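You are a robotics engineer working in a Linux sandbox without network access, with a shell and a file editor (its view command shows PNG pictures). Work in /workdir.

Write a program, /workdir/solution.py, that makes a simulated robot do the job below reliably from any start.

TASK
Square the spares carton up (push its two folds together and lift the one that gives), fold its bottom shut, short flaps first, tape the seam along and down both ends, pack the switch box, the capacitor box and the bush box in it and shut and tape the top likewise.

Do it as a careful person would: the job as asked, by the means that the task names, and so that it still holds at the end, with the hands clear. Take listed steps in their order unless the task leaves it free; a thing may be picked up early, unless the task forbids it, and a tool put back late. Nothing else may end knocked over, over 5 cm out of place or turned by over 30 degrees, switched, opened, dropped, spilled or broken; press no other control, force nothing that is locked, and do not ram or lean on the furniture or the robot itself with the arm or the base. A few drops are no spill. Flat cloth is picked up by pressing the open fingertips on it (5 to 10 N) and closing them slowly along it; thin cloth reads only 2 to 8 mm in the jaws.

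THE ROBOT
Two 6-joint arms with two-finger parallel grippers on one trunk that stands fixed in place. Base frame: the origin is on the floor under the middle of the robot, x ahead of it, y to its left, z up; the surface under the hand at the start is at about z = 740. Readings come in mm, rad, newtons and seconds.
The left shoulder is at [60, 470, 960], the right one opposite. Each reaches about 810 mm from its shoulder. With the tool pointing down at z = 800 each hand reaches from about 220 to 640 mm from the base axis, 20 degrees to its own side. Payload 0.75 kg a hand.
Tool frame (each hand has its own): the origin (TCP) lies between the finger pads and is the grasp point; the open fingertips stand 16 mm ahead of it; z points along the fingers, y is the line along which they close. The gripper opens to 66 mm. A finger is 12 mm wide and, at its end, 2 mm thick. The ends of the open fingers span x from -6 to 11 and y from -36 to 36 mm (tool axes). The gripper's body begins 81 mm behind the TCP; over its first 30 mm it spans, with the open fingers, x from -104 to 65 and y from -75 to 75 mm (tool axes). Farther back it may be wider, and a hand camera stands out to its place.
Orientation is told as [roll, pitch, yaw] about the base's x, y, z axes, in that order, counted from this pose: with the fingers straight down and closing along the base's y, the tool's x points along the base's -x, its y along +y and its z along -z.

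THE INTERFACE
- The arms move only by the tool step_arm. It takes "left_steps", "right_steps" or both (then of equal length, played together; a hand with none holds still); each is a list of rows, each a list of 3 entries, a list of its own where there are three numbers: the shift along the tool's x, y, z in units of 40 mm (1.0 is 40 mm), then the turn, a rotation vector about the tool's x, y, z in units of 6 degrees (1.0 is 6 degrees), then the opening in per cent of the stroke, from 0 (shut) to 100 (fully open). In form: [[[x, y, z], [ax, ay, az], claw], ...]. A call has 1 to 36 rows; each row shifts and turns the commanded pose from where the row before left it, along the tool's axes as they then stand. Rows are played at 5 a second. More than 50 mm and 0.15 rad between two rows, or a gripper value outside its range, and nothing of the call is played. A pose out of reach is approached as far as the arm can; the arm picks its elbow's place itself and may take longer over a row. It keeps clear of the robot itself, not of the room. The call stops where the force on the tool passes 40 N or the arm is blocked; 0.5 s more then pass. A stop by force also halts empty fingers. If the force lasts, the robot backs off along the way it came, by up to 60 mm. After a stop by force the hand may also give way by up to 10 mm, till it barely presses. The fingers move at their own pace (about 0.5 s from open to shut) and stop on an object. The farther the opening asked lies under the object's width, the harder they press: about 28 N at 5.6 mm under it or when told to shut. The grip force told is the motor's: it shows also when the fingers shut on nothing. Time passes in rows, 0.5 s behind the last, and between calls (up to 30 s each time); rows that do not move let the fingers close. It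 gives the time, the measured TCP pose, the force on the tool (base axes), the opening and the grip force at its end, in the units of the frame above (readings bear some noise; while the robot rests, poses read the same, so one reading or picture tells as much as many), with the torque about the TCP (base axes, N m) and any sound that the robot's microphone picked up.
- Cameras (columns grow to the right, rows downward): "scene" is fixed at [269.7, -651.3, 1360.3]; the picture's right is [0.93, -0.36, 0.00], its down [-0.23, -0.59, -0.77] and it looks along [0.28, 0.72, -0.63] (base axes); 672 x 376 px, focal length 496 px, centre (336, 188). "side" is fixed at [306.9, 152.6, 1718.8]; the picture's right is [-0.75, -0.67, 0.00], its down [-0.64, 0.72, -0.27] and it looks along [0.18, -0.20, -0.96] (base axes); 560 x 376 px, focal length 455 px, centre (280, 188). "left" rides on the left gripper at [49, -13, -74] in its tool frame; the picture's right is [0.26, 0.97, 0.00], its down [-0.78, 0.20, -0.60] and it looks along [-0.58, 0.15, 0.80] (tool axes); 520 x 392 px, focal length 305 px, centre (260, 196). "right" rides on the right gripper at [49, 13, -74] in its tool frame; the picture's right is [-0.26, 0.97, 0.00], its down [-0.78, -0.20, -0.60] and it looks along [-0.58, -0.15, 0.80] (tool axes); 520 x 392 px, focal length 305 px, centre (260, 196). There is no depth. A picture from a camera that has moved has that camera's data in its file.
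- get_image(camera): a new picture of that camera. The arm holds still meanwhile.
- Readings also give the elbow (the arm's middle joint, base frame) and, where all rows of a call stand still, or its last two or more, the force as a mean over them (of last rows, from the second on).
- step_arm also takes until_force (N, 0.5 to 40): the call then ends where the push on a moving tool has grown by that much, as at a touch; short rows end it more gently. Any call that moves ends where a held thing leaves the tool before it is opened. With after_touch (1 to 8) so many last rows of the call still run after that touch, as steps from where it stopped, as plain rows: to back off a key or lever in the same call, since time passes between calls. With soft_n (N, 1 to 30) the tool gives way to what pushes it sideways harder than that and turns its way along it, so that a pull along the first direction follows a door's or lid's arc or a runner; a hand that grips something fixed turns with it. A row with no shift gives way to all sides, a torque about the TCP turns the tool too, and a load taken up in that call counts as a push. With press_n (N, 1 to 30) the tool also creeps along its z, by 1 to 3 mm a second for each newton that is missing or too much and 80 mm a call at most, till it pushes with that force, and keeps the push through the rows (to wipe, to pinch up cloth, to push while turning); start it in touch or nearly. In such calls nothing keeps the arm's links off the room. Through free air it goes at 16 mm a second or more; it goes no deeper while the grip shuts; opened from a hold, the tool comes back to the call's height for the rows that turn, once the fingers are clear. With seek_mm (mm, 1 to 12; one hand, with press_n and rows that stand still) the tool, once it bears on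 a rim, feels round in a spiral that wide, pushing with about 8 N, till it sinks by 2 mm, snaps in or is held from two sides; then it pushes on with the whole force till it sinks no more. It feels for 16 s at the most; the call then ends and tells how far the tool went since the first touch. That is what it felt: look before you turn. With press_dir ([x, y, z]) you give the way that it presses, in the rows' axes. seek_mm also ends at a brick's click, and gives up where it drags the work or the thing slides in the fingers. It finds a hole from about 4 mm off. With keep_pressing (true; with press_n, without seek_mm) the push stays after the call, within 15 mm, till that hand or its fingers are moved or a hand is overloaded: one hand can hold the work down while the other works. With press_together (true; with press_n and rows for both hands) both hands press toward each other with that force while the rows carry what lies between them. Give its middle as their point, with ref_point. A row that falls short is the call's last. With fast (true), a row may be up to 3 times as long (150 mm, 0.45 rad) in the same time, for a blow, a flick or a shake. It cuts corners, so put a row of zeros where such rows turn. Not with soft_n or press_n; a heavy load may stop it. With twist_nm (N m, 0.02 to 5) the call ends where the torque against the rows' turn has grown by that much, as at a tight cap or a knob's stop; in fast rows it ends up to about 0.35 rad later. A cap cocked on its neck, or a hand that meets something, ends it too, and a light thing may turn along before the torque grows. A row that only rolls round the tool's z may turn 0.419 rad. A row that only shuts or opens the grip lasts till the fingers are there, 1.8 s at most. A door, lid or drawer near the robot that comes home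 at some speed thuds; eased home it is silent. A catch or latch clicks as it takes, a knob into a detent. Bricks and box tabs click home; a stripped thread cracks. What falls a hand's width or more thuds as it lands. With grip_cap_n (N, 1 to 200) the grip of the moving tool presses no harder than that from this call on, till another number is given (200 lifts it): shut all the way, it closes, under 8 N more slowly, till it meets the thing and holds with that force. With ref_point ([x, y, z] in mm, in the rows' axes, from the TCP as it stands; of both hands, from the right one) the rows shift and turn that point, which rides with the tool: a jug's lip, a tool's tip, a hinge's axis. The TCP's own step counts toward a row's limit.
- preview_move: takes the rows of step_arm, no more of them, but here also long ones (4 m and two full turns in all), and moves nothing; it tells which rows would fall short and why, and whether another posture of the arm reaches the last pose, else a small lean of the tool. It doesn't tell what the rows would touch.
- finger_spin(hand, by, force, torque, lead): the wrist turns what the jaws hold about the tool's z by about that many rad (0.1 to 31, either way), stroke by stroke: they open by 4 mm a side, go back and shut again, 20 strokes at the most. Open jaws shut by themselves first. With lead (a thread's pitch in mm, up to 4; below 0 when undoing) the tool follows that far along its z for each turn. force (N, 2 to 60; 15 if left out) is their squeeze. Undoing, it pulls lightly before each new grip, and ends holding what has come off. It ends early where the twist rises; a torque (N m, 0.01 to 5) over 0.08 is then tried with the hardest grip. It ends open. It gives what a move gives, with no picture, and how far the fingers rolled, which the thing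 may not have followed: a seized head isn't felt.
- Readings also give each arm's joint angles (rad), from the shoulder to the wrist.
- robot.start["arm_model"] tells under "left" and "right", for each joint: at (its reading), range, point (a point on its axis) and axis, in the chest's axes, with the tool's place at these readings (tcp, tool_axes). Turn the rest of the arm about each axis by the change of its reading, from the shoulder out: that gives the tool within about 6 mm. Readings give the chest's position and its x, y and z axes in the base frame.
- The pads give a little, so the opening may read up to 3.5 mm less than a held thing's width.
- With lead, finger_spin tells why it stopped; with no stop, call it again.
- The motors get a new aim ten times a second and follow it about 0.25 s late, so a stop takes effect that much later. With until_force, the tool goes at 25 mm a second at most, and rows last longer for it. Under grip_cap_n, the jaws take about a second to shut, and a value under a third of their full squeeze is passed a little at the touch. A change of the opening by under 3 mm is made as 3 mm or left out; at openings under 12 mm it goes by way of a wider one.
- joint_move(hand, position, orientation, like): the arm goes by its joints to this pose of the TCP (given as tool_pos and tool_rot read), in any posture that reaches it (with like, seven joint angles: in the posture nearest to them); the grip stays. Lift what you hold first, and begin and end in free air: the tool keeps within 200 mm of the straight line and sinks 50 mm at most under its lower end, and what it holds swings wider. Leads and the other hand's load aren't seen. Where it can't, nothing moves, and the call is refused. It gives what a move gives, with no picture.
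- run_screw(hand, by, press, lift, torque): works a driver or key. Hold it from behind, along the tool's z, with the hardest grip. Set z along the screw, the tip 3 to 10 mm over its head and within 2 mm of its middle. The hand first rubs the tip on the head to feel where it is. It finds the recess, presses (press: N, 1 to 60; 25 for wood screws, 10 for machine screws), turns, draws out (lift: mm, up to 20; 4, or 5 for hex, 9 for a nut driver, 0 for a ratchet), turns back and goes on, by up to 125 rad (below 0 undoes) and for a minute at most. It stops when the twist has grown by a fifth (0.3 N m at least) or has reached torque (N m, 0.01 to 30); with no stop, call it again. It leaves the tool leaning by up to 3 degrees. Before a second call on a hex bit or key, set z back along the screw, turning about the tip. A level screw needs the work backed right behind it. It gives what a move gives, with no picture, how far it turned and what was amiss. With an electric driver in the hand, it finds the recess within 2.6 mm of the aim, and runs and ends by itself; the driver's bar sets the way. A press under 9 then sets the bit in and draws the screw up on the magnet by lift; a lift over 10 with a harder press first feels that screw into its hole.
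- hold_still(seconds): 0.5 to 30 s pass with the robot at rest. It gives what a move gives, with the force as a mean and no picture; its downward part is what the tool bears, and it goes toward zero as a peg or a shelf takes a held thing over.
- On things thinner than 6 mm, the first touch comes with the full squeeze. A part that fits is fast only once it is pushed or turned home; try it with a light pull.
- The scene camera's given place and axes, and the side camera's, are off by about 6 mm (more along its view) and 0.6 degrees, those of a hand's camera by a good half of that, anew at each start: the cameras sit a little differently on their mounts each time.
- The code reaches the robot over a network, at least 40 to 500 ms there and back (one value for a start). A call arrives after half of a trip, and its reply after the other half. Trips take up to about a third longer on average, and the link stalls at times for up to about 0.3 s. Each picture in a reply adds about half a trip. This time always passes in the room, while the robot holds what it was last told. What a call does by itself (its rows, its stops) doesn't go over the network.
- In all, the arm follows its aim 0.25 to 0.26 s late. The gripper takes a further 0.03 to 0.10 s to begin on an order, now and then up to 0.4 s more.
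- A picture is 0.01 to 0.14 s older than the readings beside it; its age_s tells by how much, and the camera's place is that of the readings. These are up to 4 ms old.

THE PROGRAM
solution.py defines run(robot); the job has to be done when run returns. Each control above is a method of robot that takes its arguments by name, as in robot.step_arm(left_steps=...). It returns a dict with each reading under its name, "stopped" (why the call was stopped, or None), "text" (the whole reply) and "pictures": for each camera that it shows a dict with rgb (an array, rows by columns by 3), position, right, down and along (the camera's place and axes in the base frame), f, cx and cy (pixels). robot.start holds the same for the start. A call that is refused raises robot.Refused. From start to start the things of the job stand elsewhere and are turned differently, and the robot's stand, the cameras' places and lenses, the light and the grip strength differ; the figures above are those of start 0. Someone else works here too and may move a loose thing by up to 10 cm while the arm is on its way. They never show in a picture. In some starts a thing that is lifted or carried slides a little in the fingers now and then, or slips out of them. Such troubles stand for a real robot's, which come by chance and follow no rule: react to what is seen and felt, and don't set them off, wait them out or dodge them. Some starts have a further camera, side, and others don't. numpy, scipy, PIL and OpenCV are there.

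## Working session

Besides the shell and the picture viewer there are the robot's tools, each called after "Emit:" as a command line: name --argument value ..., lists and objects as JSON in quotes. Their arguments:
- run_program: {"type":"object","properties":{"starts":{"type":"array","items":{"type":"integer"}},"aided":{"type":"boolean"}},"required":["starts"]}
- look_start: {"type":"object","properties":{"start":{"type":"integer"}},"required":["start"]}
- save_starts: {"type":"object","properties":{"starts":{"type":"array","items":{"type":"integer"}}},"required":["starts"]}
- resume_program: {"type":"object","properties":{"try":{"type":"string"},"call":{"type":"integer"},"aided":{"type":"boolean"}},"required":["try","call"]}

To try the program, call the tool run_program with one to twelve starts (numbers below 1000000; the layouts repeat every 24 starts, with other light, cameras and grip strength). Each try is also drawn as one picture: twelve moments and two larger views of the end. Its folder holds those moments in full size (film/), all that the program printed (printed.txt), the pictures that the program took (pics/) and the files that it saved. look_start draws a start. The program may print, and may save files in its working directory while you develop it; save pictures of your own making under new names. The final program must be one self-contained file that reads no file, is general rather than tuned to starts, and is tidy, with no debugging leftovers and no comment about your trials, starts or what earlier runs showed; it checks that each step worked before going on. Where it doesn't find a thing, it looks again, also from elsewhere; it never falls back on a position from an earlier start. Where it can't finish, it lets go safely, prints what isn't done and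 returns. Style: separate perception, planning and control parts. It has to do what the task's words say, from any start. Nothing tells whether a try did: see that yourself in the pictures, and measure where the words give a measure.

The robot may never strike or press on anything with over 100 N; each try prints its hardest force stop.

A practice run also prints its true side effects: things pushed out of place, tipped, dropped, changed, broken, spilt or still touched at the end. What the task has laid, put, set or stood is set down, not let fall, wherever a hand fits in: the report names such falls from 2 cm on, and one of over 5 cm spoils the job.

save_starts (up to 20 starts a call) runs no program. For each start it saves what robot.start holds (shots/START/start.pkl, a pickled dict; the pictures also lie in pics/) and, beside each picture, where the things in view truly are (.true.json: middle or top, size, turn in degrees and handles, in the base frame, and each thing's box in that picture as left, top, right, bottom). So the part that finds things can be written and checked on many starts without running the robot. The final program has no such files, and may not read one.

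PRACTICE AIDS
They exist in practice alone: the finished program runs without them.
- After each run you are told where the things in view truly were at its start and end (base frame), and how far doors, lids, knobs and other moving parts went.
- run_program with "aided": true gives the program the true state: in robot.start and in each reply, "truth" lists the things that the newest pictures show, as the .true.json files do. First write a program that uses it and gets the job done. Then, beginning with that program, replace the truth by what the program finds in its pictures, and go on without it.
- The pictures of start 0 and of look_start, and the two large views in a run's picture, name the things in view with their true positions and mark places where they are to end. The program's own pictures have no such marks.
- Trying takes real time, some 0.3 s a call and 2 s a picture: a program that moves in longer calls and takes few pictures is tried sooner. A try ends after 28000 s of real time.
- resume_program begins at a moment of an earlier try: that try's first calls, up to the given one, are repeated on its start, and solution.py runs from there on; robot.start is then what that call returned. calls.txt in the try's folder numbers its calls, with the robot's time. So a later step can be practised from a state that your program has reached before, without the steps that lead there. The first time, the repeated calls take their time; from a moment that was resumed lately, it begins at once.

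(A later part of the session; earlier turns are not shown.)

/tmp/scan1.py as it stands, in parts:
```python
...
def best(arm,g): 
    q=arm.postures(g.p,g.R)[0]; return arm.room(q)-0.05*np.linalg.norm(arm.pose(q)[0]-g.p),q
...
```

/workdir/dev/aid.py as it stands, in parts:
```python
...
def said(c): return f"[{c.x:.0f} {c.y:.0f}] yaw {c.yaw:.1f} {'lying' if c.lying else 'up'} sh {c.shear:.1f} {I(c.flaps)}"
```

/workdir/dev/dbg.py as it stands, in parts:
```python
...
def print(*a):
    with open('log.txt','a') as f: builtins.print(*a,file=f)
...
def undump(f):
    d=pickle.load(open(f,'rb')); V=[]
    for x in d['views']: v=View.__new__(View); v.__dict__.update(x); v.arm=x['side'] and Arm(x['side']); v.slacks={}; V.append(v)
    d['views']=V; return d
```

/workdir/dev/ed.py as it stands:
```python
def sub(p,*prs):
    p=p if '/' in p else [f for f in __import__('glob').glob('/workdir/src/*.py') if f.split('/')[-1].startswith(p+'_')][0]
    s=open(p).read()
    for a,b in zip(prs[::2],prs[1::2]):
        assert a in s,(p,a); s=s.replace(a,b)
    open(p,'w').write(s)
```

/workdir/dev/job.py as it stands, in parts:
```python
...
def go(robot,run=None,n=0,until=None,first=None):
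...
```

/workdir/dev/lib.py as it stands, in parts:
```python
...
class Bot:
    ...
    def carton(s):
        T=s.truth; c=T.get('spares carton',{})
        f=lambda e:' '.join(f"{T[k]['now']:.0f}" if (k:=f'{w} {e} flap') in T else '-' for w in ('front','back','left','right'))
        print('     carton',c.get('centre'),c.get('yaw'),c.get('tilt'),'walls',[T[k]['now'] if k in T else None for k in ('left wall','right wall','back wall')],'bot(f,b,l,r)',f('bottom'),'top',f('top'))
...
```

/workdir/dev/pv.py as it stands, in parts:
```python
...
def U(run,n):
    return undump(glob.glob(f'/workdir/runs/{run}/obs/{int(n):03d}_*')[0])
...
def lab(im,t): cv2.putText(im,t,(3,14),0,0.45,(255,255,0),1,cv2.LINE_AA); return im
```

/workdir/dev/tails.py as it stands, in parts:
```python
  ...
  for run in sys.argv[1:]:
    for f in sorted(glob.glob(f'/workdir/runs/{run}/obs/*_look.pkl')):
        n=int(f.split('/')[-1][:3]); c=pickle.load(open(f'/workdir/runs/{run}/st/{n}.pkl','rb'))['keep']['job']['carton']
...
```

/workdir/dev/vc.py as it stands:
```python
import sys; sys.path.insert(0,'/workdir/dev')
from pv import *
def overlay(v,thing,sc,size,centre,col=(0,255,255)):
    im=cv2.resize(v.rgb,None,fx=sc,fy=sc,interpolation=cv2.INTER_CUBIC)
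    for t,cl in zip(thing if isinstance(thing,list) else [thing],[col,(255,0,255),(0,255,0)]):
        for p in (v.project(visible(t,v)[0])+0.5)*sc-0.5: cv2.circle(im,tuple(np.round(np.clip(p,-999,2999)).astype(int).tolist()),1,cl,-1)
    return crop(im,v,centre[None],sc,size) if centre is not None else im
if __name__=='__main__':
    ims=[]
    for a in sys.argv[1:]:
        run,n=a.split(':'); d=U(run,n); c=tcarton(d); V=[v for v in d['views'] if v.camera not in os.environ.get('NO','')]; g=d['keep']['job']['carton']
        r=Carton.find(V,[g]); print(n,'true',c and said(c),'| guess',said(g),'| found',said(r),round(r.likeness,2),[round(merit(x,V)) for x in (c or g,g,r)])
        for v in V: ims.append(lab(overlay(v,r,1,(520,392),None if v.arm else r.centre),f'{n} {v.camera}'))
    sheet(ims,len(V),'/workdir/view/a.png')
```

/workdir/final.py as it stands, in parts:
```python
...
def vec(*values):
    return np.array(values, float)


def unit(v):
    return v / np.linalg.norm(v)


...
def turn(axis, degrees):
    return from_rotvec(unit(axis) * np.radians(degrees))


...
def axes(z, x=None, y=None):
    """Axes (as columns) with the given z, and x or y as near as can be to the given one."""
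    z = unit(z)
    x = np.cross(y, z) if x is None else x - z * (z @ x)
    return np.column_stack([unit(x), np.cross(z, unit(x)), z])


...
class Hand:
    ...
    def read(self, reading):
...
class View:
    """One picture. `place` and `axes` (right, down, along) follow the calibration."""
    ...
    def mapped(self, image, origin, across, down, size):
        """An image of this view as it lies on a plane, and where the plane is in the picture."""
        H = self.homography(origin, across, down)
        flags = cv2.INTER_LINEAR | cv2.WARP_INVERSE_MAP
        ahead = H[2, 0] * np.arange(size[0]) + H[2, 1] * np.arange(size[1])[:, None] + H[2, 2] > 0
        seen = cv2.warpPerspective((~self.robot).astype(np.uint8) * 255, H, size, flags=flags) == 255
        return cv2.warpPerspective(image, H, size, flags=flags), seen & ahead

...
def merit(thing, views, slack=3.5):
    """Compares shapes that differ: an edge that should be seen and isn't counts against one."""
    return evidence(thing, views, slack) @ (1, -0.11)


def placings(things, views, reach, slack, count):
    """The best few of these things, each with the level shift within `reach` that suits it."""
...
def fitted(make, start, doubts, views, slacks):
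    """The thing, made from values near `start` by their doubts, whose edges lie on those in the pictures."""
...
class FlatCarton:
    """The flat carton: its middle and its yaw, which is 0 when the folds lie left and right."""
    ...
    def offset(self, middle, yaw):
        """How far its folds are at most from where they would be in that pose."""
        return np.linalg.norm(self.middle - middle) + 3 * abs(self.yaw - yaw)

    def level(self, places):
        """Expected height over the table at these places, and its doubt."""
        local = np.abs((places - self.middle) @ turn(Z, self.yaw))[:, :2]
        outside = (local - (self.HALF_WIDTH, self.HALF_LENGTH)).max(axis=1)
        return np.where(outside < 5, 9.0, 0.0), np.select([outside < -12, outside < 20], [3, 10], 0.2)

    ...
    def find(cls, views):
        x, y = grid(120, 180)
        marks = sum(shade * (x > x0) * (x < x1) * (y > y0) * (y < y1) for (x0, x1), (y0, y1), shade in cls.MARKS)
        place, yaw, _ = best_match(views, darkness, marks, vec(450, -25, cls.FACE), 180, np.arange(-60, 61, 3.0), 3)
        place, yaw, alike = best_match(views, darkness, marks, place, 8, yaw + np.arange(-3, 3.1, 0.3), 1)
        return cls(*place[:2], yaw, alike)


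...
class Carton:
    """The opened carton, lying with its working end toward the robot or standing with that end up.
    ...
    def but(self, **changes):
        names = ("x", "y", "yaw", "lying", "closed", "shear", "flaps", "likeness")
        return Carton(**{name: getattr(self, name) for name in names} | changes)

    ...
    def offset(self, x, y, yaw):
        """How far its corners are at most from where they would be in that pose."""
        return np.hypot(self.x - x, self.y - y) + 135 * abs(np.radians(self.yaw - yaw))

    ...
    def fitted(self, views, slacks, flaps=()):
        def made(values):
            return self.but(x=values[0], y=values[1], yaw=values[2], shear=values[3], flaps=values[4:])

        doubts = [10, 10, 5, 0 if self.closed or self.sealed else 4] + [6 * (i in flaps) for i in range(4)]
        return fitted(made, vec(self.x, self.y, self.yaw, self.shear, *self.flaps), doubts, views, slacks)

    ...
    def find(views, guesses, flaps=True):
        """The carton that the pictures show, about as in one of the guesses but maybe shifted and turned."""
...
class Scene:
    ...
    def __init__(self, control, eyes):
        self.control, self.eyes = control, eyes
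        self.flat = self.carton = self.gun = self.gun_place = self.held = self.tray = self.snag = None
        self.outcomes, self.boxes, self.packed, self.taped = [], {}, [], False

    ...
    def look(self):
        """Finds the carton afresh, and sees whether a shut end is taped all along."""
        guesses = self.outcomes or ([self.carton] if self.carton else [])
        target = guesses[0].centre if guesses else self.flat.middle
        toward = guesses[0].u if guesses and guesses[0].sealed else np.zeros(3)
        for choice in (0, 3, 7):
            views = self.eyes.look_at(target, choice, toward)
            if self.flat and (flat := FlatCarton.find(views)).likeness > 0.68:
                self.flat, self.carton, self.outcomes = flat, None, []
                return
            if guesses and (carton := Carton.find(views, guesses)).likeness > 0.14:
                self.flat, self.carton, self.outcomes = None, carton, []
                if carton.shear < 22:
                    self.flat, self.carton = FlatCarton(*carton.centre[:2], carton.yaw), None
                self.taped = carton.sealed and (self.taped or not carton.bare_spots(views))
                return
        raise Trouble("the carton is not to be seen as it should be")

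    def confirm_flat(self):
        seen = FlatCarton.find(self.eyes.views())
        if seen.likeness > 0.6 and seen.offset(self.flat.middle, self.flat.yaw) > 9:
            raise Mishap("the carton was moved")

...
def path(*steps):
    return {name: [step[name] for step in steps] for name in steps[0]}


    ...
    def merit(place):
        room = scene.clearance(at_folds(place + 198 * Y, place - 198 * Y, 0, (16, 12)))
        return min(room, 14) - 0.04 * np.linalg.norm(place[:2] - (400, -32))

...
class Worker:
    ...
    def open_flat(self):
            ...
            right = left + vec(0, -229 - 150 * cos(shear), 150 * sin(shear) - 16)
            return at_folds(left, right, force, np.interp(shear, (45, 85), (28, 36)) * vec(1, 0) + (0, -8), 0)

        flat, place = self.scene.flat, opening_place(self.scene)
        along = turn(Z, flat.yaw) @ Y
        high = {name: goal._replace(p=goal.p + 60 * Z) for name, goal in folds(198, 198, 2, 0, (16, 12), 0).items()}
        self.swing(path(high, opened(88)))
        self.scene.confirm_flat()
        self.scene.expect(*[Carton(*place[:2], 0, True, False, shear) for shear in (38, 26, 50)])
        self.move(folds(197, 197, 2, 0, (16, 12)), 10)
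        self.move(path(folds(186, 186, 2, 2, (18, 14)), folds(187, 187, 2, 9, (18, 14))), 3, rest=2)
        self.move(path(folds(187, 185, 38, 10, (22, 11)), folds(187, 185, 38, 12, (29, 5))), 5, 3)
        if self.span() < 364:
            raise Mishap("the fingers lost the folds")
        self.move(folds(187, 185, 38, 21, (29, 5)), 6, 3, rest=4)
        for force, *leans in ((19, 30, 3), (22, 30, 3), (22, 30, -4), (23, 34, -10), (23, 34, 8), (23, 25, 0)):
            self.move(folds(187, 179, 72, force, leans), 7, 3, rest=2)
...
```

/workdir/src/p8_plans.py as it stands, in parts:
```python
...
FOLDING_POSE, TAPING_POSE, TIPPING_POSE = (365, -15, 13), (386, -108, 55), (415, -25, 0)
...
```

```bash
cd /workdir; cat src/p3b_fit.py; cat src/p7_eyes.py
```

```text
# ---------------------------------------------------------------------------
# Perception: laying models over the pictures. A model's `edges(eye)` gives
# points on its edges, their directions there, and which of them face the eye.
# ---------------------------------------------------------------------------

def outline(segments, spacing):
    """Points along straight edges, each given by its start and its run, and the edges' directions there."""
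    starts, runs = np.swapaxes(segments, 0, 1)
    lengths = np.linalg.norm(runs, axis=1)
    counts = np.maximum(lengths / spacing + 0.57, 1).astype(int)
    which = np.repeat(np.arange(len(counts)), counts)
    shares = (np.arange(len(which)) - (np.cumsum(counts) - counts)[which] + 0.5) / counts[which]
    return starts[which] + shares[:, None] * runs[which], (runs / lengths[:, None])[which]


def unhidden(points, eye, faces):
    """Which points are seen from `eye` past the faces, each given by a corner and its two sides."""
    corners, across, out = np.swapaxes(faces, 0, 1)
    inverse = np.linalg.inv(np.stack([across, out, np.cross(across, out)], axis=2))
    start = np.einsum("fij,nfj->nfi", inverse, points[:, None] - corners)
    step = np.einsum("fij,nj->nfi", inverse, (eye - points) / np.linalg.norm(eye - points, axis=1)[:, None])
    distance = -start[..., 2] / (step[..., 2] + 1e-15)
    hit = start[..., :2] + distance[..., None] * step[..., :2]
    return ~((distance > 2.5) & (np.abs(hit - 0.5) < 0.5).all(axis=2)).any(axis=1)


def visible(thing, view):
    points, tangents, facing = thing.edges(view.place)
    return points[facing], tangents[facing]


def evidence(thing, views, slack):
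    """The summed evidence for the thing's edges, and the number of points at which they should be seen."""
    edges = [(view, *visible(thing, view)) for view in views]
    return np.sum([(view.support(points, tangents, slack)[0], view.shows(points).sum())
                   for view, points, tangents in edges], axis=0)


def likeness(thing, views):
    found, expected = evidence(thing, views, 1.5)
    return found / (expected + 10)


def merit(thing, views, slack=3.5):
    """Compares shapes that differ: an edge that should be seen and isn't counts against one."""
    return evidence(thing, views, slack) @ (1, -0.11)


def placings(things, views, reach, slack, count):
    """The best few of these things, each with the level shift within `reach` that suits it."""
    steps = np.arange(-(reach // (1.4 * slack)), reach // (1.4 * slack) + 1) * 1.4 * slack
    shifts = np.array([(x, y, 0) for x in steps for y in steps if np.hypot(x, y) < reach + slack])
    scores = np.array([sum(view.support(*(part[::2] for part in visible(thing, view)), slack, shifts)
                           for view in views) for thing in things])
    best = []
    for _ in range(count):
        i, j = np.unravel_index(scores.argmax(), scores.shape)
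        best.append((things[i], shifts[j]))
        scores[:, np.linalg.norm(shifts - shifts[j], axis=1) < 3 * slack] = -np.inf
    return best


def fitted(make, start, doubts, views, slacks):
    """The thing, made from values near `start` by their doubts, whose edges lie on those in the pictures."""
    steps = np.diag(doubts)[np.array(doubts) > 0]
    change = np.zeros(len(steps))
    for slack in slacks:
        thing, *variants = (make(start + (change + step) @ steps) for step in 0.01 * np.eye(len(steps) + 1)[:, 1:])
        found = []
        for view in views:
            points, tangents, facing = thing.edges(view.place)
            normals, off, sure = view.nearest_edges(points, tangents, slack)
            slopes = [((view.project(variant.edges(view.place)[0]) - view.project(points)) * normals).sum(axis=1) / 0.01
                      for variant in variants]
            found.append(np.column_stack([off, sure ** 2 * (1 if view.arm else 0.5), *slopes])[facing])
        (off, sure), J = np.split(np.vstack(found).T, [2])
        step = np.zeros(len(steps))
        for _ in range(5):
            weighted = J * sure / (1 + ((off - step @ J) / (0.6 * slack)) ** 2) / (4 + 2 * slack ** 2)
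            step = np.linalg.solve(weighted @ J.T + np.eye(len(steps)), weighted @ off - change)
        change += step
    return make(start + change @ steps)


def best_match(views, image_of, marks, around, reach, yaws, step):
    """Lays the views on the level of `around` and slides the marks (a pixel a mm) over them: place, yaw, likeness."""
    half = int(reach + np.hypot(*marks.shape) / 2)
    steps, total, weights = np.arange(-half, half + 1, dtype=np.float32), 0, 0.02
    for view in views:
        image, seen = view.mapped(np.float32(image_of(view)), around - half * (X + Y), X, Y, (len(steps),) * 2)
        x, y, height = np.float32(view.place - around)
        weight = seen / (1 + ((steps - x) ** 2 + (steps[:, None] - y) ** 2) / height ** 2) ** 2
        total, weights = total + image * weight, weights + weight
    marks, chart = (cv2.GaussianBlur(np.float32(image), (0, 0), step + 0.5) for image in (marks, total / weights))
    marks = cv2.resize(marks, None, fx=1 / step, fy=1 / step, interpolation=cv2.INTER_AREA)
    margin, best = reach // step, (around, 0, -1)
    size = np.array(marks.shape[::-1]) + 2 * margin
    for yaw in yaws:
        A = turn(Z, yaw)[:2, :2] * step
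        window = cv2.warpAffine(chart, np.column_stack([A, half - A @ (size - 1) / 2]), size.tolist(),
                                flags=cv2.INTER_LINEAR | cv2.WARP_INVERSE_MAP)
        alike = np.minimum(cv2.matchTemplate(window, marks, cv2.TM_CCOEFF_NORMED),
                           cv2.matchTemplate(window, marks, cv2.TM_CCOEFF) * 4 / (marks.var() * marks.size))
        _, top, _, at = cv2.minMaxLoc(alike)
        if top > best[2]:
            best = (around + np.r_[A @ (np.array(at) - margin), 0], yaw, top)
    return best


def grid(half_x, half_y):
    return np.meshgrid(np.arange(2 * half_x) - half_x + 0.5, np.arange(2 * half_y) - half_y + 0.5)
# ---------------------------------------------------------------------------
# Perception: where to look from, and what is known of the scene.
# ---------------------------------------------------------------------------

class Eyes:
    """Takes pictures from suitable places and keeps the calibration."""

    SURVEY = [(0.60, 0.71, 0.85, 0.70, 1.77, 0.62), (0.26, 0.34, 2.01, 1.62, 0.77, 1.71),
              (0.26, -0.04, 2.34, 1.09, 1.19, -0.36), (1.49, 0.11, 2.09, -0.96, 1.25, -0.25),
              (1.33, 0.10, 2.39, -2.22, 0.59, -1.78), (0.64, 0.72, 0.79, -0.06, 1.46, -2.56),
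              (0.60, 0.74, 0.97, 0.12, 1.49, -1.69)]

    def __init__(self, control, pictures):
        self.control, self.calibration = control, None
        self.fixed = {name: vec(*pictures[name]["position"]) for name in pictures if name not in control.hands}

    def view(self, camera):
        view = View(camera, self.control.picture(camera), self.control.hands.get(camera))
        return view.correct(self.calibration.errors(camera)) if self.calibration else view

    def views(self, hands=("left", "right")):
        return [self.view(camera) for camera in (*self.fixed, *hands)]

    def viewpoints(self, hand, target, toward):
        """Poses from which the hand sees the target, with their costs and the balls that cover the arm there.

        Those are cheap that look from `toward` and hide little from the fixed cameras."""
        spots = target + [(x, y, 0) for x in (-90, 0, 90) for y in (-130, 0, 130)]
        options = []
        for azimuth, (lean, distance) in product((0, 30, 55, -25, -45), ((0, 330), (15, 380), (28, 430))):
            R = turn(Z, hand.side * azimuth) @ leaning(hand.side, lean)
            p = target - R @ ((CAMERA_PLACE + distance * CAMERA_AIM) * (1, hand.side, 1))
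            q = hand.arm.postures(p, R)[0]
            centres, radii = hand.balls(q)
            clearance = min((distance_to(block, centres) - radii).min() for block in self.control.obstacles())
            if hand.arm.room(q) < 0.1 or clearance < 20:
                continue
            cost = 0.001 * abs(azimuth - 20) + 0.004 * lean + 5 * toward @ R @ CAMERA_AIM
            for name, place in self.fixed.items():
                rays = (spots - place) / np.linalg.norm(spots - place, axis=1)[:, None]
                aside = np.linalg.norm(np.cross(rays[:, None], centres - place), axis=2) - radii
                cost += (1 if name == "scene" else 0.4) * (aside.min(axis=1) < 15).mean()
            options.append((cost, Goal(p, R, FULL_GAP), centres, radii))
        if not options:
            raise Trouble("there is no place to look from")
        return sorted(options, key=lambda option: option[0])

    def look_at(self, target, choice=0, toward=np.zeros(3)):
        """With both hands; the left one is rather on the side of `toward`, the right one opposite."""
        def cost(pair):
            (cost_a, _, *balls_a), (cost_b, _, *balls_b) = pair
            return cost_a + cost_b + max(35 - apart(*balls_a, *balls_b), 0)

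        options = [self.viewpoints(hand, target, hand.side * toward) for hand in self.control.hands.values()]
        pair = min(product(*[each[min(choice, len(each) // 2):] for each in options]), key=cost)
        self.control.swing({name: option[1] for name, option in zip(self.control.hands, pair)})
        return self.views()

    def look_down(self, targets):
        """Each of these hands from above at its own target."""
        self.control.swing({name: self.viewpoints(self.control.hands[name], target, Z)[0][1]
                            for name, target in targets.items()})
        return self.views(targets)

    def survey(self):
        """Calibrates arms and cameras on the table top. Gives the pictures that show its middle and its sides."""
        views = []
        for joints in self.SURVEY:
            self.control.swing({name: Goal(*hand.arm.pose(vec(*joints)), FULL_GAP)
                                for name, hand in self.control.hands.items()}, rest=3)
            views += [self.view(name) for name in self.control.hands]
        sides = self.look_down({"left": vec(450, 270, TABLE), "right": vec(450, -350, TABLE)})
        middle = self.look_at(vec(430, -40, TABLE))
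        calibration = Calibration(views + sides[-2:] + middle)
        calibration.solve(any_level, (20, 8, 3, 1.5, 1, 0.7))
        if calibration.solve(FlatCarton.find(views + middle).level, (1.5, 1, 0.7, 0.7)) > 1.5:
            raise Trouble("the pictures do not agree with each other")
        self.calibration = calibration
        for name, hand in self.control.hands.items():
            hand.calibrate(calibration.errors(name)[6:])
        return middle, [view.correct(calibration.errors(view.camera)) for view in sides]
```

```bash
cd /workdir; cat > solution.py <<'E'
import sys; sys.path.insert(0,'/workdir/dev')
from job import *
N=[0]
def stop(name,S):
    N[0]+= name=='open the carton' or N[0]>0
    return N[0]>1
def run(robot): go(robot,until=stop)
E
cat dev/pv.py | head -40
```

```text
"""perception viewer helpers"""
import sys; sys.path.insert(0,'/workdir/dev')
from aid import *
import builtins; print=builtins.print
class B_:
    def __init__(s,d): s.truth=d['alltruth']; s.fresh=set(d['truth'])
    def pic(s,*a): pass
def tcarton(d):
    g=d['keep']['job']['carton']
    try: return true_carton(B_(d),g)
    except Exception as e: return None
def U(run,n):
    return undump(glob.glob(f'/workdir/runs/{run}/obs/{int(n):03d}_*')[0])
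def draw(v,segs,scale=2,col=(0,255,255),im=None):
    if im is None: im=cv2.resize(v.rgb,None,fx=scale,fy=scale,interpolation=cv2.INTER_CUBIC)
    for a,b in segs:
        P=(v.project(np.linspace(a,b,2))+0.5)*scale-0.5
        cv2.line(im,*[tuple(np.round(np.clip(p,-9000,9000)*16).astype(int).tolist()) for p in P],col,1,cv2.LINE_AA,4)
    return im
def csegs(c):
    S=[]
    for _,o,a,b in c.panels(): S+=[(o,o+a),(o+a,o+a+b),(o+a+b,o+b),(o+b,o)]
    return S
def crop(im,v,pts,scale,size):
    c=v.project(pts).mean(0)*scale; M=np.array([[1,0,size[0]/2-c[0]],[0,1,size[1]/2-c[1]]]).round()
    return cv2.warpAffine(im,M,size)
def sheet(ims,cols,out):
    h=max(i.shape[0] for i in ims); w=max(i.shape[1] for i in ims); rows=-(-len(ims)//cols); M=np.zeros((h*rows,w*cols,3),np.uint8)
    for k,i in enumerate(ims): M[k//cols*h:k//cols*h+i.shape[0],k%cols*w:k%cols*w+i.shape[1]]=i
    cv2.imwrite(out,M[...,::-1])
def lab(im,t): cv2.putText(im,t,(3,14),0,0.45,(255,255,0),1,cv2.LINE_AA); return im
```

Emit:
run_program --starts '[100]' --aided true

```text
start 100: the program ran to its end; ended at 115 s after 64 calls; force stops 0; side effects: none; picture: runs/085_start100/film.png
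truly, at the start (base frame, mm): spares carton middle [439.0, 21.0, 742.0], turned -72.0 degrees; switch box middle [514.0, 303.0, 762.0], turned -65.0 degrees; spares carton inside top [399.0, 8.0, 818.0], turned -72.0 degrees; capacitor box middle [357.0, 240.0, 761.0], turned -72.0 degrees; bush box middle [435.0, 272.0, 759.0], turned -68.0 degrees; spares tray middle [435.0, 272.0, 746.0], turned -68.0 degrees; spares carton left bottom flap middle [350.0, 29.0, 748.0], turned to 0.0 degrees (shut 90.0, open 0.0); spares carton front bottom flap middle [357.0, -5.0, 742.0], turned to 0.0 degrees (shut 90.0, open 0.0); spares carton left wall middle [429.0, 54.0, 748.0], turned to 2.0 degrees (shut 90.0, open 0.0); spares carton back bottom flap middle [403.0, -148.0, 751.0], turned to 0.0 degrees (shut 90.0, open 0.0); spares carton left top flap middle [507.0, 80.0, 748.0], turned to 0.0 degrees (shut 90.0, open 0.0); spares carton right bottom flap middle [418.0, -180.0, 744.0], turned to -0.0 degrees (shut 90.0, open 0.0); spares carton back wall middle [485.0, -122.0, 751.0], turned to 178.0 degrees (shut 90.0, open 0.0); spares carton front top flap middle [522.0, 47.0, 742.0], turned to 0.0 degrees (shut 90.0, open 0.0); spares carton right wall middle [496.0, -155.0, 744.0], turned to 2.0 degrees (shut 90.0, open 0.0); spares carton back top flap middle [568.0, -95.0, 751.0], turned to 0.0 degrees (shut 90.0, open 0.0)
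truly, at the end (base frame, mm): spares carton middle [458.0, -75.0, 742.0], turned -90.0 degrees; switch box middle [514.0, 303.0, 762.0], turned -65.0 degrees; spares carton inside top [416.0, -75.0, 818.0], turned -90.0 degrees; capacitor box middle [357.0, 240.0, 761.0], turned -72.0 degrees; bush box middle [435.0, 272.0, 759.0], turned -68.0 degrees; spares carton back wall middle [458.0, -198.0, 830.0], turned to 145.7 degrees (shut 90.0, open 0.0); spares carton back bottom flap middle [372.0, -199.0, 830.0], turned to 0.0 degrees (shut 90.0, open 0.0); spares carton back top flap middle [545.0, -198.0, 830.0], turned to 0.0 degrees (shut 90.0, open 0.0); spares carton right wall middle [459.0, -248.0, 784.0], turned to 34.3 degrees (shut 90.0, open 0.0); spares carton right bottom flap middle [376.0, -248.0, 784.0], turned to 0.0 degrees (shut 90.0, open 0.0); spares carton left bottom flap middle [375.0, -26.0, 788.0], turned to 0.0 degrees (shut 90.0, open 0.0); spares carton right top flap middle [541.0, -247.0, 784.0], turned to 0.1 degrees (shut 90.0, open 0.0); red tape gun middle [469.0, -365.0, 770.0], turned 1.0 degrees; spares carton left wall middle [458.0, -26.0, 788.0], turned to 34.3 degrees (shut 90.0, open 0.0); spares carton front bottom flap middle [371.0, -75.0, 742.0], turned to 0.2 degrees (shut 90.0, open 0.0); spares carton left top flap middle [540.0, -25.0, 788.0], turned to 0.0 degrees (shut 90.0, open 0.0)
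truly, parts that move: spares carton left bottom flap turns from 90 (shut) to 0 (open) degrees: 0 at the start, 0 to 0 on the way, 0 at the end; spares carton front bottom flap turns from 90 (shut) to 0 (open) degrees: 0 at the start, 0 to 0.2 on the way, 0.2 at the end; spares carton left wall turns from 90 (shut) to 0 (open) degrees: 2 at the start, 2 to 84.8 on the way, 34.3 at the end; spares carton back bottom flap turns from 90 (shut) to 0 (open) degrees: 0 at the start, 0 to 0 on the way, 0 at the end; spares carton left top flap turns from 90 (shut) to 0 (open) degrees: 0 at the start, 0 to 0 on the way, 0 at the end; spares carton right bottom flap turns from 90 (shut) to 0 (open) degrees: -0 at the start, -0 to -0 on the way, 0 at the end; spares carton back wall turns from 90 (shut) to 0 (open) degrees: 178 at the start, 95.2 to 178 on the way, 145.7 at the end; spares carton front top flap turns from 90 (shut) to 0 (open) degrees: 0 at the start, 0 to 0.3 on the way, 0.3 at the end
```

```bash
cd /workdir; grep -v '^#' runs/085_start100/log.txt | cut -c1-200; ls runs/085_start100/obs; cat > /tmp/a.py <<'E'
import sys; sys.path.insert(0,'/workdir/dev')
from vc import *
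import os
for f in sorted(glob.glob('/workdir/runs/085_start100/obs/*look*')):
    d=undump(f); V=d['views']; fl=FlatCarton.find(V); J=d['keep']['job']
    print(os.path.basename(f),'flat',I(fl.middle),round(fl.yaw),round(fl.likeness,2), [said(o) for o in J['outcomes']])
    if J['outcomes']:
        r=Carton.find(V,J['outcomes']); print(said(r),r.likeness,merit(r,V))
E
python3 /tmp/a.py
```

```text
CAL gauge [-3.5 -1.3  0. ] -0.3
GUN [607 -413] 1.2 0.33 snag 10 err [2 2]
FLAT [459 -52] 17.7 0.87
GUN [607 -413] 1.2 0.33 snag 10 err [2 2]
BOX switch box [511 301 778] 115 0.45 err [-1 -1 -2] 0
BOX capacitor box [353 239 777] 108 0.44 err [-2 0 -1] 0
BOX bush box [432 270 773] 112 0.46 err [-2 0 -1] 0
PLACES [412. -56. 740.] [453. -80. 740.]
STEP draw the flat carton near from call 31 t39
draw the flat carton near
SEE flat [419 -58] 1.2 0.87
STEP open the carton from call 46 t83
open the carton
span 374
span 360
SEE flat [475 -129] 0.6 0.68
STEP draw the flat carton near from call 64 t114
CPU 45 MB 266
031_survey.pkl
037_confirm_flat.pkl
046_look.pkl
051_confirm_flat.pkl
064_look.pkl
046_look.pkl flat [419 -58 740] 1 0.87 []
064_look.pkl flat [475 -129 740] 1 0.68 ['[453 -80] yaw 0.0 lying sh 38.0 [0 0 0 0]', '[453 -80] yaw 0.0 lying sh 26.0 [0 0 0 0]', '[453 -80] yaw 0.0 lying sh 50.0 [0 0 0 0]']
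[452 -75] yaw 0.4 lying sh 35.0 [0 0 0 0] 0.24331135855504402 157.1386227416992
```

```bash
cd /workdir; cat > /tmp/a.py <<'E'
import sys; sys.path.insert(0,'/workdir/dev')
from vc import *
import os
def asc(f,sh=2.):
    c=Carton(0,0,f.yaw,True,False,sh); return c.but(x=f.middle[0]-c.centre[0],y=f.middle[1]-c.centre[1])
for run in ['085_start100']+sorted(os.path.basename(p) for p in glob.glob('/workdir/runs/081_start*')+glob.glob('/workdir/runs/078_start*')):
  for f in sorted(glob.glob(f'/workdir/runs/{run}/obs/*_look.pkl'))[:2]:
    d=undump(f); V=d['views']; J=d['keep']['job']
    if not J['flat']: continue
    fl=FlatCarton.find(V); G=J['outcomes'] or [Carton(453,-80,0,True,False,s) for s in (38,26,50)]
    r=Carton.find(V,G); a=asc(fl); b=a.fitted(V,(5,3.5,2.5))
    print(run,os.path.basename(f)[:3],'open' if J['outcomes'] else 'flat','L%.2f'%fl.likeness,'m',round(merit(a,V)),round(merit(b,V)),round(b.shear),'| sh',round(r.shear),'L%.2f'%r.likeness,'m',round(merit(r,V)),flush=True)
E
timeout 550 python3 /tmp/a.py
```

```text
085_start100 046 flat L0.87 m 136 144 3 | sh 47 L0.06 m -4
085_start100 064 open L0.68 m -84 -85 2 | sh 35 L0.24 m 157
078_start0 046 flat L0.88 m 164 167 3 | sh 24 L0.09 m 14
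078_start0 064 open L0.63 m -74 -74 1 | sh 34 L0.22 m 134
078_start2 046 flat L0.88 m 126 130 3 | sh 22 L0.07 m 0
078_start2 064 open L0.62 m -110 -106 2 | sh 35 L0.21 m 140
078_start22 046 flat L0.83 m 144 149 3 | sh 35 L0.08 m 12
078_start22 064 open L0.62 m -95 -61 3 | sh 35 L0.23 m 143
078_start3 046 flat L0.86 m 123 126 3 | sh 23 L0.06 m -2
078_start3 066 open L0.56 m -142 -126 2 | sh 34 L0.24 m 155
078_start31 046 flat L0.87 m 131 134 3 | sh 38 L0.06 m -13
078_start31 064 open L0.56 m -101 -99 1 | sh 35 L0.21 m 134
078_start35 046 flat L0.83 m 118 122 3 | sh 25 L0.06 m -8
078_start35 064 open L0.40 m -125 -98 -1 | sh 45 L0.22 m 148
078_start5 046 flat L0.86 m 152 153 3 | sh 24 L0.07 m -1
078_start5 064 open L0.47 m -93 -37 2 | sh 35 L0.22 m 145
078_start8 046 flat L0.88 m 144 147 3 | sh 29 L0.05 m -8
078_start8 064 open L0.65 m -83 -69 4 | sh 35 L0.22 m 131
081_start10 046 flat L0.88 m 149 159 3 | sh 44 L0.07 m -4
081_start10 064 open L0.56 m -91 -91 2 | sh 39 L0.25 m 146
081_start12 046 flat L0.87 m 152 155 3 | sh 47 L0.06 m -14
081_start12 067 open L0.63 m -88 -88 2 | sh 35 L0.23 m 158
081_start13 046 flat L0.86 m 122 125 3 | sh 25 L0.08 m 1
081_start13 067 open L0.65 m -104 -88 4 | sh 35 L0.24 m 145
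081_start14 046 flat L0.86 m 150 159 3 | sh 38 L0.07 m -9
081_start14 064 open L0.59 m -121 -122 1 | sh 35 L0.23 m 161
081_start15 046 flat L0.85 m 136 141 3 | sh 52 L0.07 m -3
081_start15 064 open L0.65 m -65 -58 2 | sh 35 L0.25 m 148
081_start17 046 flat L0.87 m 128 137 3 | sh 27 L0.11 m 28
081_start17 064 open L0.63 m -95 -138 0 | sh 43 L0.24 m 149
081_start18 046 flat L0.87 m 135 145 3 | sh 25 L0.06 m -28
081_start18 064 open L0.49 m -133 -108 2 | sh 34 L0.20 m 136
081_start4 046 flat L0.88 m 181 182 3 | sh 24 L0.09 m 28
081_start4 066 open L0.67 m -81 -60 4 | sh 35 L0.25 m 181
```

```bash
cd /workdir; cat > /tmp/e7.py <<'E'
from ed import sub
sub('p7b','''            if self.flat and (flat := FlatCarton.find(views)).likeness > 0.68:
                self.flat, self.carton, self.outcomes = flat, None, []
                return
            if guesses and (carton := Carton.find(views, guesses)).likeness > 0.14:
                self.flat, self.carton, self.outcomes = None, carton, []
                if carton.shear < 22:
                    self.flat, self.carton = FlatCarton(*carton.centre[:2], carton.yaw), None
''','''            carton = guesses and Carton.find(views, guesses)
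            if self.flat and (flat := FlatCarton.find(views)).likeness > 0.68:
                if not carton or merit(flat.as_carton(), views) > merit(carton, views):
                    self.flat, self.carton, self.outcomes = flat, None, []
                    return
            if carton and carton.likeness > 0.14:
                self.flat, self.carton, self.outcomes = None, carton, []
                if carton.shear < 22:
                    self.flat, self.carton = FlatCarton(*carton.centre[:2], carton.yaw, 0), None
''',
'''        if seen.likeness > 0.6 and seen.offset(''','''        if min(seen.likeness, self.flat.likeness) > 0.6 and seen.offset(''')
sub('p4','''    def level(self, places):''','''    def as_carton(self):
        place = self.middle + turn(Z, self.yaw) @ (Carton.HALF_SHORT * Y)
        return Carton(*place[:2], self.yaw, True, False, 3)

    def level(self, places):''')
sub('p9_','for shear in (38, 26, 50)]','for shear in (38, 26, 50, 14)]')
E
PYTHONPATH=/workdir/dev python3 /tmp/e7.py; cat > /tmp/a.py <<'E'
import sys; sys.path.insert(0,'/workdir/dev')
from vc import *
for run,n in (('085_start100',46),('085_start100',64),('081_start4',46),('081_start4',66)):
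    d=U(run,n); V=d['views']; fl=FlatCarton.find(V); r=Carton.find(V,[Carton(453,-80,0,True,False,s) for s in (38,26,50,14)])
    print(round(merit(fl.as_carton(),V)),said(r),round(merit(r,V)),round(r.likeness,2))
E
python3 /tmp/a.py
cat > tools/tapes.py <<'E'
"""sheet of the looks after taping: tapes.py RUN START..."""
import sys,glob,json,numpy as np,cv2
def load(f):
    j=json.load(open(f)); return j,cv2.imread(f[:-5]+'.png')
def crop(f,p,half):
    j,im=load(f); A=np.array([j['right'],j['down'],j['along']]); l=A@(p-np.array(j['position'])); c=np.array([j['cx'],j['cy']])+j['f']*l[:2]/l[2]
    s=150/(half*j['f']/l[2]); M=np.array([[s,0,150-s*c[0]],[0,s,115-s*c[1]]]); return cv2.warpAffine(im,M,(300,230),flags=cv2.INTER_CUBIC)
rows=[]
for st in sys.argv[2:]:
    D=f'/workdir/runs/{sys.argv[1]}_start{st}/pics/'; F=sorted(glob.glob(D+'*_scene.json')); G=[]
    for f in F[1:]:
        n=int(f.split('/')[-1][:3]); g={'scene':f}
        for k in (1,2,3):
            for c in ('side','left','right'):
                if glob.glob(D+f'{n+k:03d}_{c}.json'): g.setdefault(c,D+f'{n+k:03d}_{c}.json')
        if 'left' in g and 'right' in g: G.append(g)
    al=lambda g:np.r_[json.load(open(g['left']))['along'],json.load(open(g['right']))['along']]
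    same=[g for g in G[:-1] if np.linalg.norm(al(g)-al(G[-1]))<0.22]
    row=[]
    for g in (same[-1] if same else G[-1],G[-1]):
        z=850 if g is not G[-1] else 805
        for c in ('scene','left'): row.append(crop(g[c],np.array([432,-47,z]),150))
        cv2.putText(row[-2],f"{st} {g['scene'].split('/')[-1][:3]}",(3,14),0,0.5,(0,255,255),1)
    rows.append(np.hstack(row))
cv2.imwrite('/tmp/m.png',np.vstack(rows))
E
python3 tools/tapes.py 084 114 110 122 112 116 108 111
```

```text
146 [417 15] yaw 0.6 lying sh 10.7 [0 0 0 0] 45 0.1
-81 [452 -75] yaw 0.4 lying sh 35.0 [0 0 0 0] 157 0.24
183 [404 15] yaw -0.1 lying sh 14.1 [0 0 0 0] 47 0.1
-75 [450 -76] yaw 0.6 lying sh 34.9 [0 0 0 0] 181 0.25Traceback (most recent call last):
  File "/tmp/e7.py", line 25, in <module>
    sub('p9_','for shear in (38, 26, 50)]','for shear in (38, 26, 50, 14)]')
    ~~~^^^^^^^^^^^^^^^^^^^^^^^^^^^^^^^^^^^^^^^^^^^^^^^^^^^^^^^^^^^^^^^^^^^^^
  File "/workdir/dev/ed.py", line 2, in sub
    p=p if '/' in p else [f for f in __import__('glob').glob('/workdir/src/*.py') if f.split('/')[-1].startswith(p+'_')][0]
                         ~~~~~~~~~~~~~~~~~~~~~~~~~~~~~~~~~~~~~~~~~~~~~~~~~~~~~~~~~~~~~~~~~~~~~~~~~~~~~~~~~~~~~~~~~~~~~~~^^^
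IndexError: list index out of range
```

View /tmp/m.png

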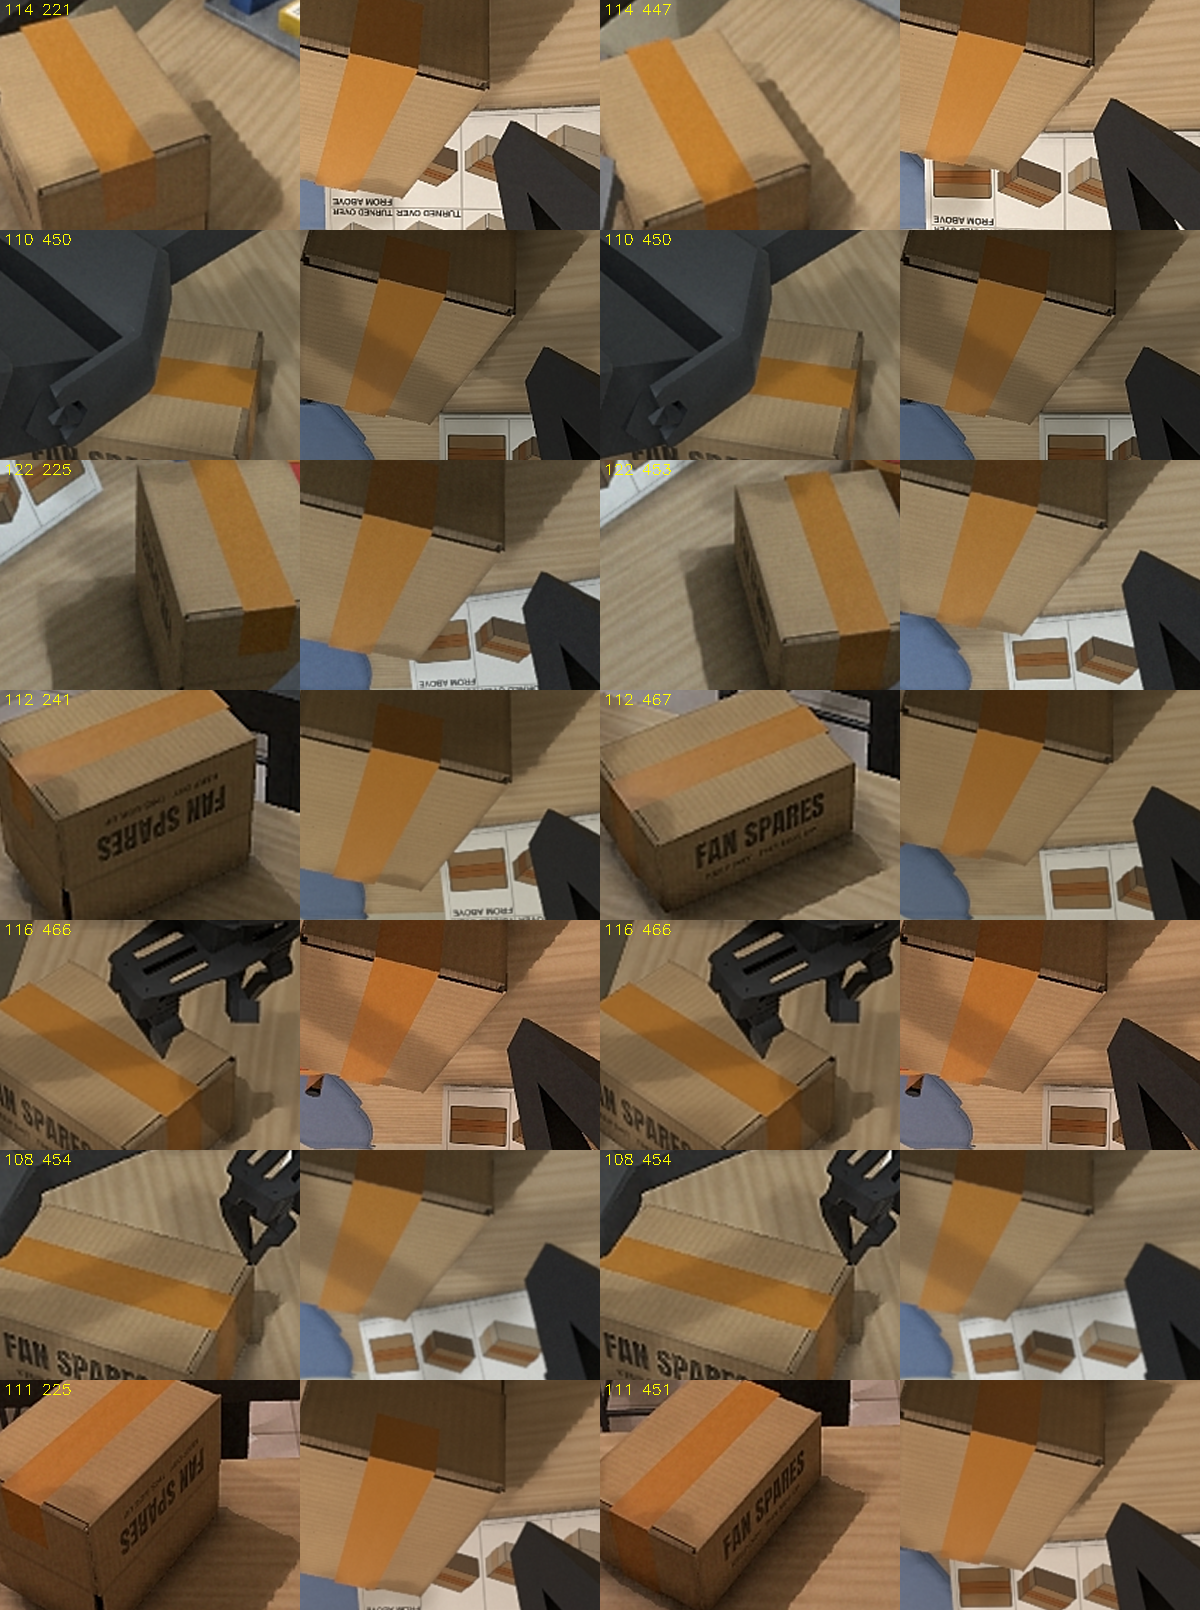

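```bash
cd /workdir; cat > /tmp/e7.py <<'E'
from ed import sub
sub('p9','for shear in (38, 26, 50)]','for shear in (38, 26, 50, 14)]')
E
PYTHONPATH=/workdir/dev python3 /tmp/e7.py
cat > tools/tapes.py <<'E'
"""unrolled tape from the looks after taping (pictures only): tapes.py RUN START..."""
import sys; sys.path.insert(0,'/workdir/dev')
from pv import *
import json
def view(f):
    j=json.load(open(f)); j['rgb']=cv2.imread(f[:-5]+'.png')[...,::-1]; return View('c',j)
def align(v,c):
    """turn the camera about its place till the carton fits"""
    A0=v.axes.copy(); best=None
    for yaw in (-6,-3,0,3,6):
        for cc,sh in placings([c.but(yaw=c.yaw+yaw)],[v],55,4,2):
            k=cc.but(x=cc.x+sh[0],y=cc.y+sh[1])
            def made(val,k=k):
                o=k.but(x=val[0],y=val[1],yaw=val[2]); o.centre=o.centre+val[3]*Z; o.top=o.top+val[3]*Z; return o
            k=fitted(made,vec(k.x,k.y,k.yaw,0),[10,10,5,10],[v],(6,4,3,2,2)); m=merit(k,[v],2)
            if best is None or m>best[0]: best=(m,k)
    return best[1]
def wall(v,c,s):
    o=c.top+s*113*c.u-45*c.v+5*Z
    return v.mapped(v.rgb,o,c.v/1.4,-Z/1.4,(126,130))[0]
rows=[]
for st in sys.argv[2:]:
    D=f'/workdir/runs/{sys.argv[1]}_start{st}/pics/'; G=[]
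    for f in sorted(glob.glob(D+'*_scene.json'))[1:]:
        n=int(f.split('/')[-1][:3]); g={'scene':f,'n':n}
        for k in (1,2,3):
            for c in ('side','left','right'):
                if glob.glob(D+f'{n+k:03d}_{c}.json'): g.setdefault(c,D+f'{n+k:03d}_{c}.json')
        if 'left' in g and 'right' in g: G.append(g)
    al=lambda g:np.array(json.load(open(g['left']))['along'])
    first=min([g for g in G if 150<g['n']<G[-1]['n']-150],key=lambda g:np.linalg.norm(al(g)-al(G[-1])))
    row=[]
    for g,closed in ((first,False),(G[-1],True)):
        c=Carton(432,-47,55,False,closed,90,(90,)*4); V={k:view(g[k]) for k in ('scene','left','right')}; C={k:align(v,c) for k,v in V.items()}
        for s in (1,-1):
            k=max(V,key=lambda k:unit(V[k].place-c.top-s*113*c.u+30*Z)@(s*c.u)); im=wall(V[k],C[k],s)
            im=np.clip(im*(150/np.median(im[30:,:,0])),0,255).astype(np.uint8).copy()
            for d in (0,20,40,60): cv2.line(im,(0,int((d+5)*1.4)),(12,int((d+5)*1.4)),(0,255,255),1)
            row.append(lab(im,f"{st} {'LR'[s<0]}"))
        c=C['left']; im=V['left'].mapped(V['left'].rgb,c.top+2*Z+125*c.u+65*c.v,-c.u,-c.v,(250,130))[0]; row.append(lab(im.copy(),f"{'top' if closed else 'bottom'} {g['n']}"))
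    rows.append(np.hstack(row))
cv2.imwrite('/tmp/m.png',np.vstack(rows)[...,::-1])
E
time python3 tools/tapes.py 084 114 110 122 112 116 108 111
```

```text
real	0m39.771s
user	0m39.169s
sys	0m0.663s
```

View /tmp/m.png

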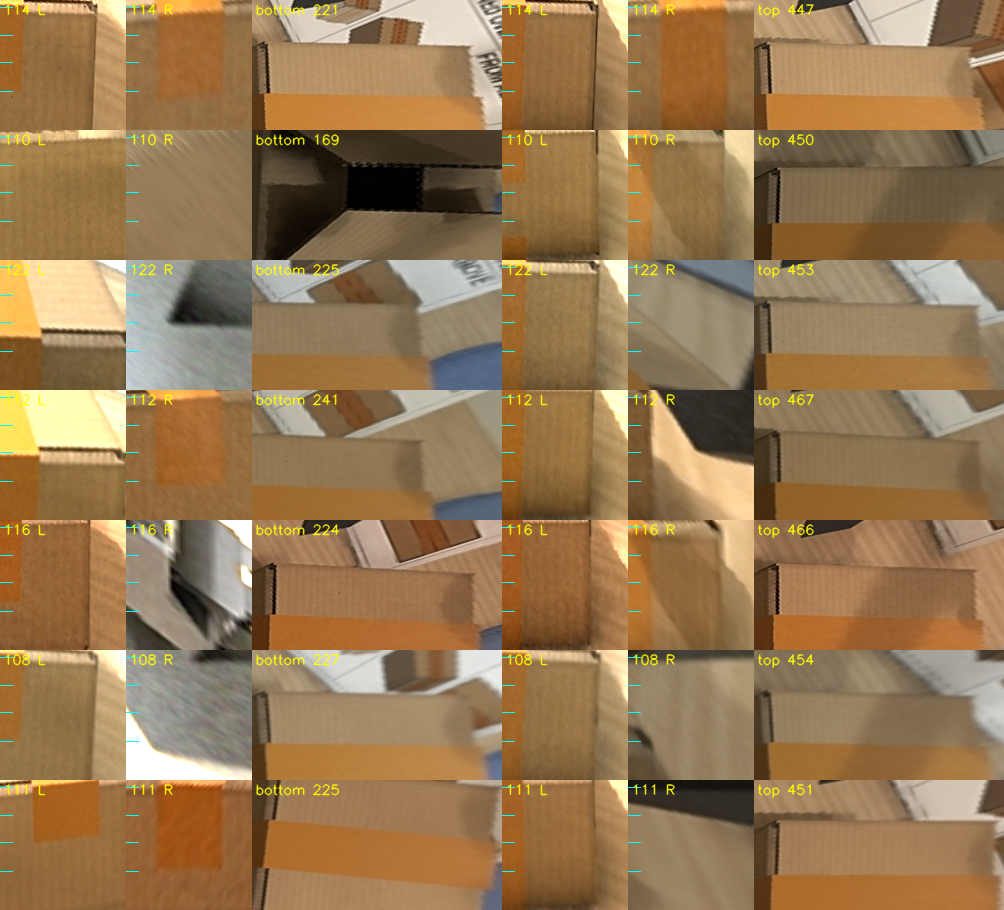

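```bash
cd /workdir; grep -n "TAPING_POSE =\|TAPING_POSE," src/p8_plans.py | head -2; python3 - <<'E'
s=open('/workdir/tools/tapes.py').read()
a=s.index("    al=lambda g"); b=s.index("    row=[]")
s=s[:a]+"    gaps=[(b['n']-a['n'],i+1) for i,(a,b) in enumerate(zip(G,G[1:])) if 150<b['n']<G[-1]['n']-150]; first=G[max(gaps)[1]]\n"+s[b:]
s=s.replace("Carton(432,-47,55,","Carton(*TAPING_POSE,").replace("[v],55,4,2)","[v],35,4,2)")
open('/workdir/tools/tapes.py','w').write(s)
E
python3 tools/tapes.py 084 114 110 122 112 116 108 111
```

```text
5:FOLDING_POSE, TAPING_POSE, TIPPING_POSE = (365, -15, 13), (386, -108, 55), (415, -25, 0)
```

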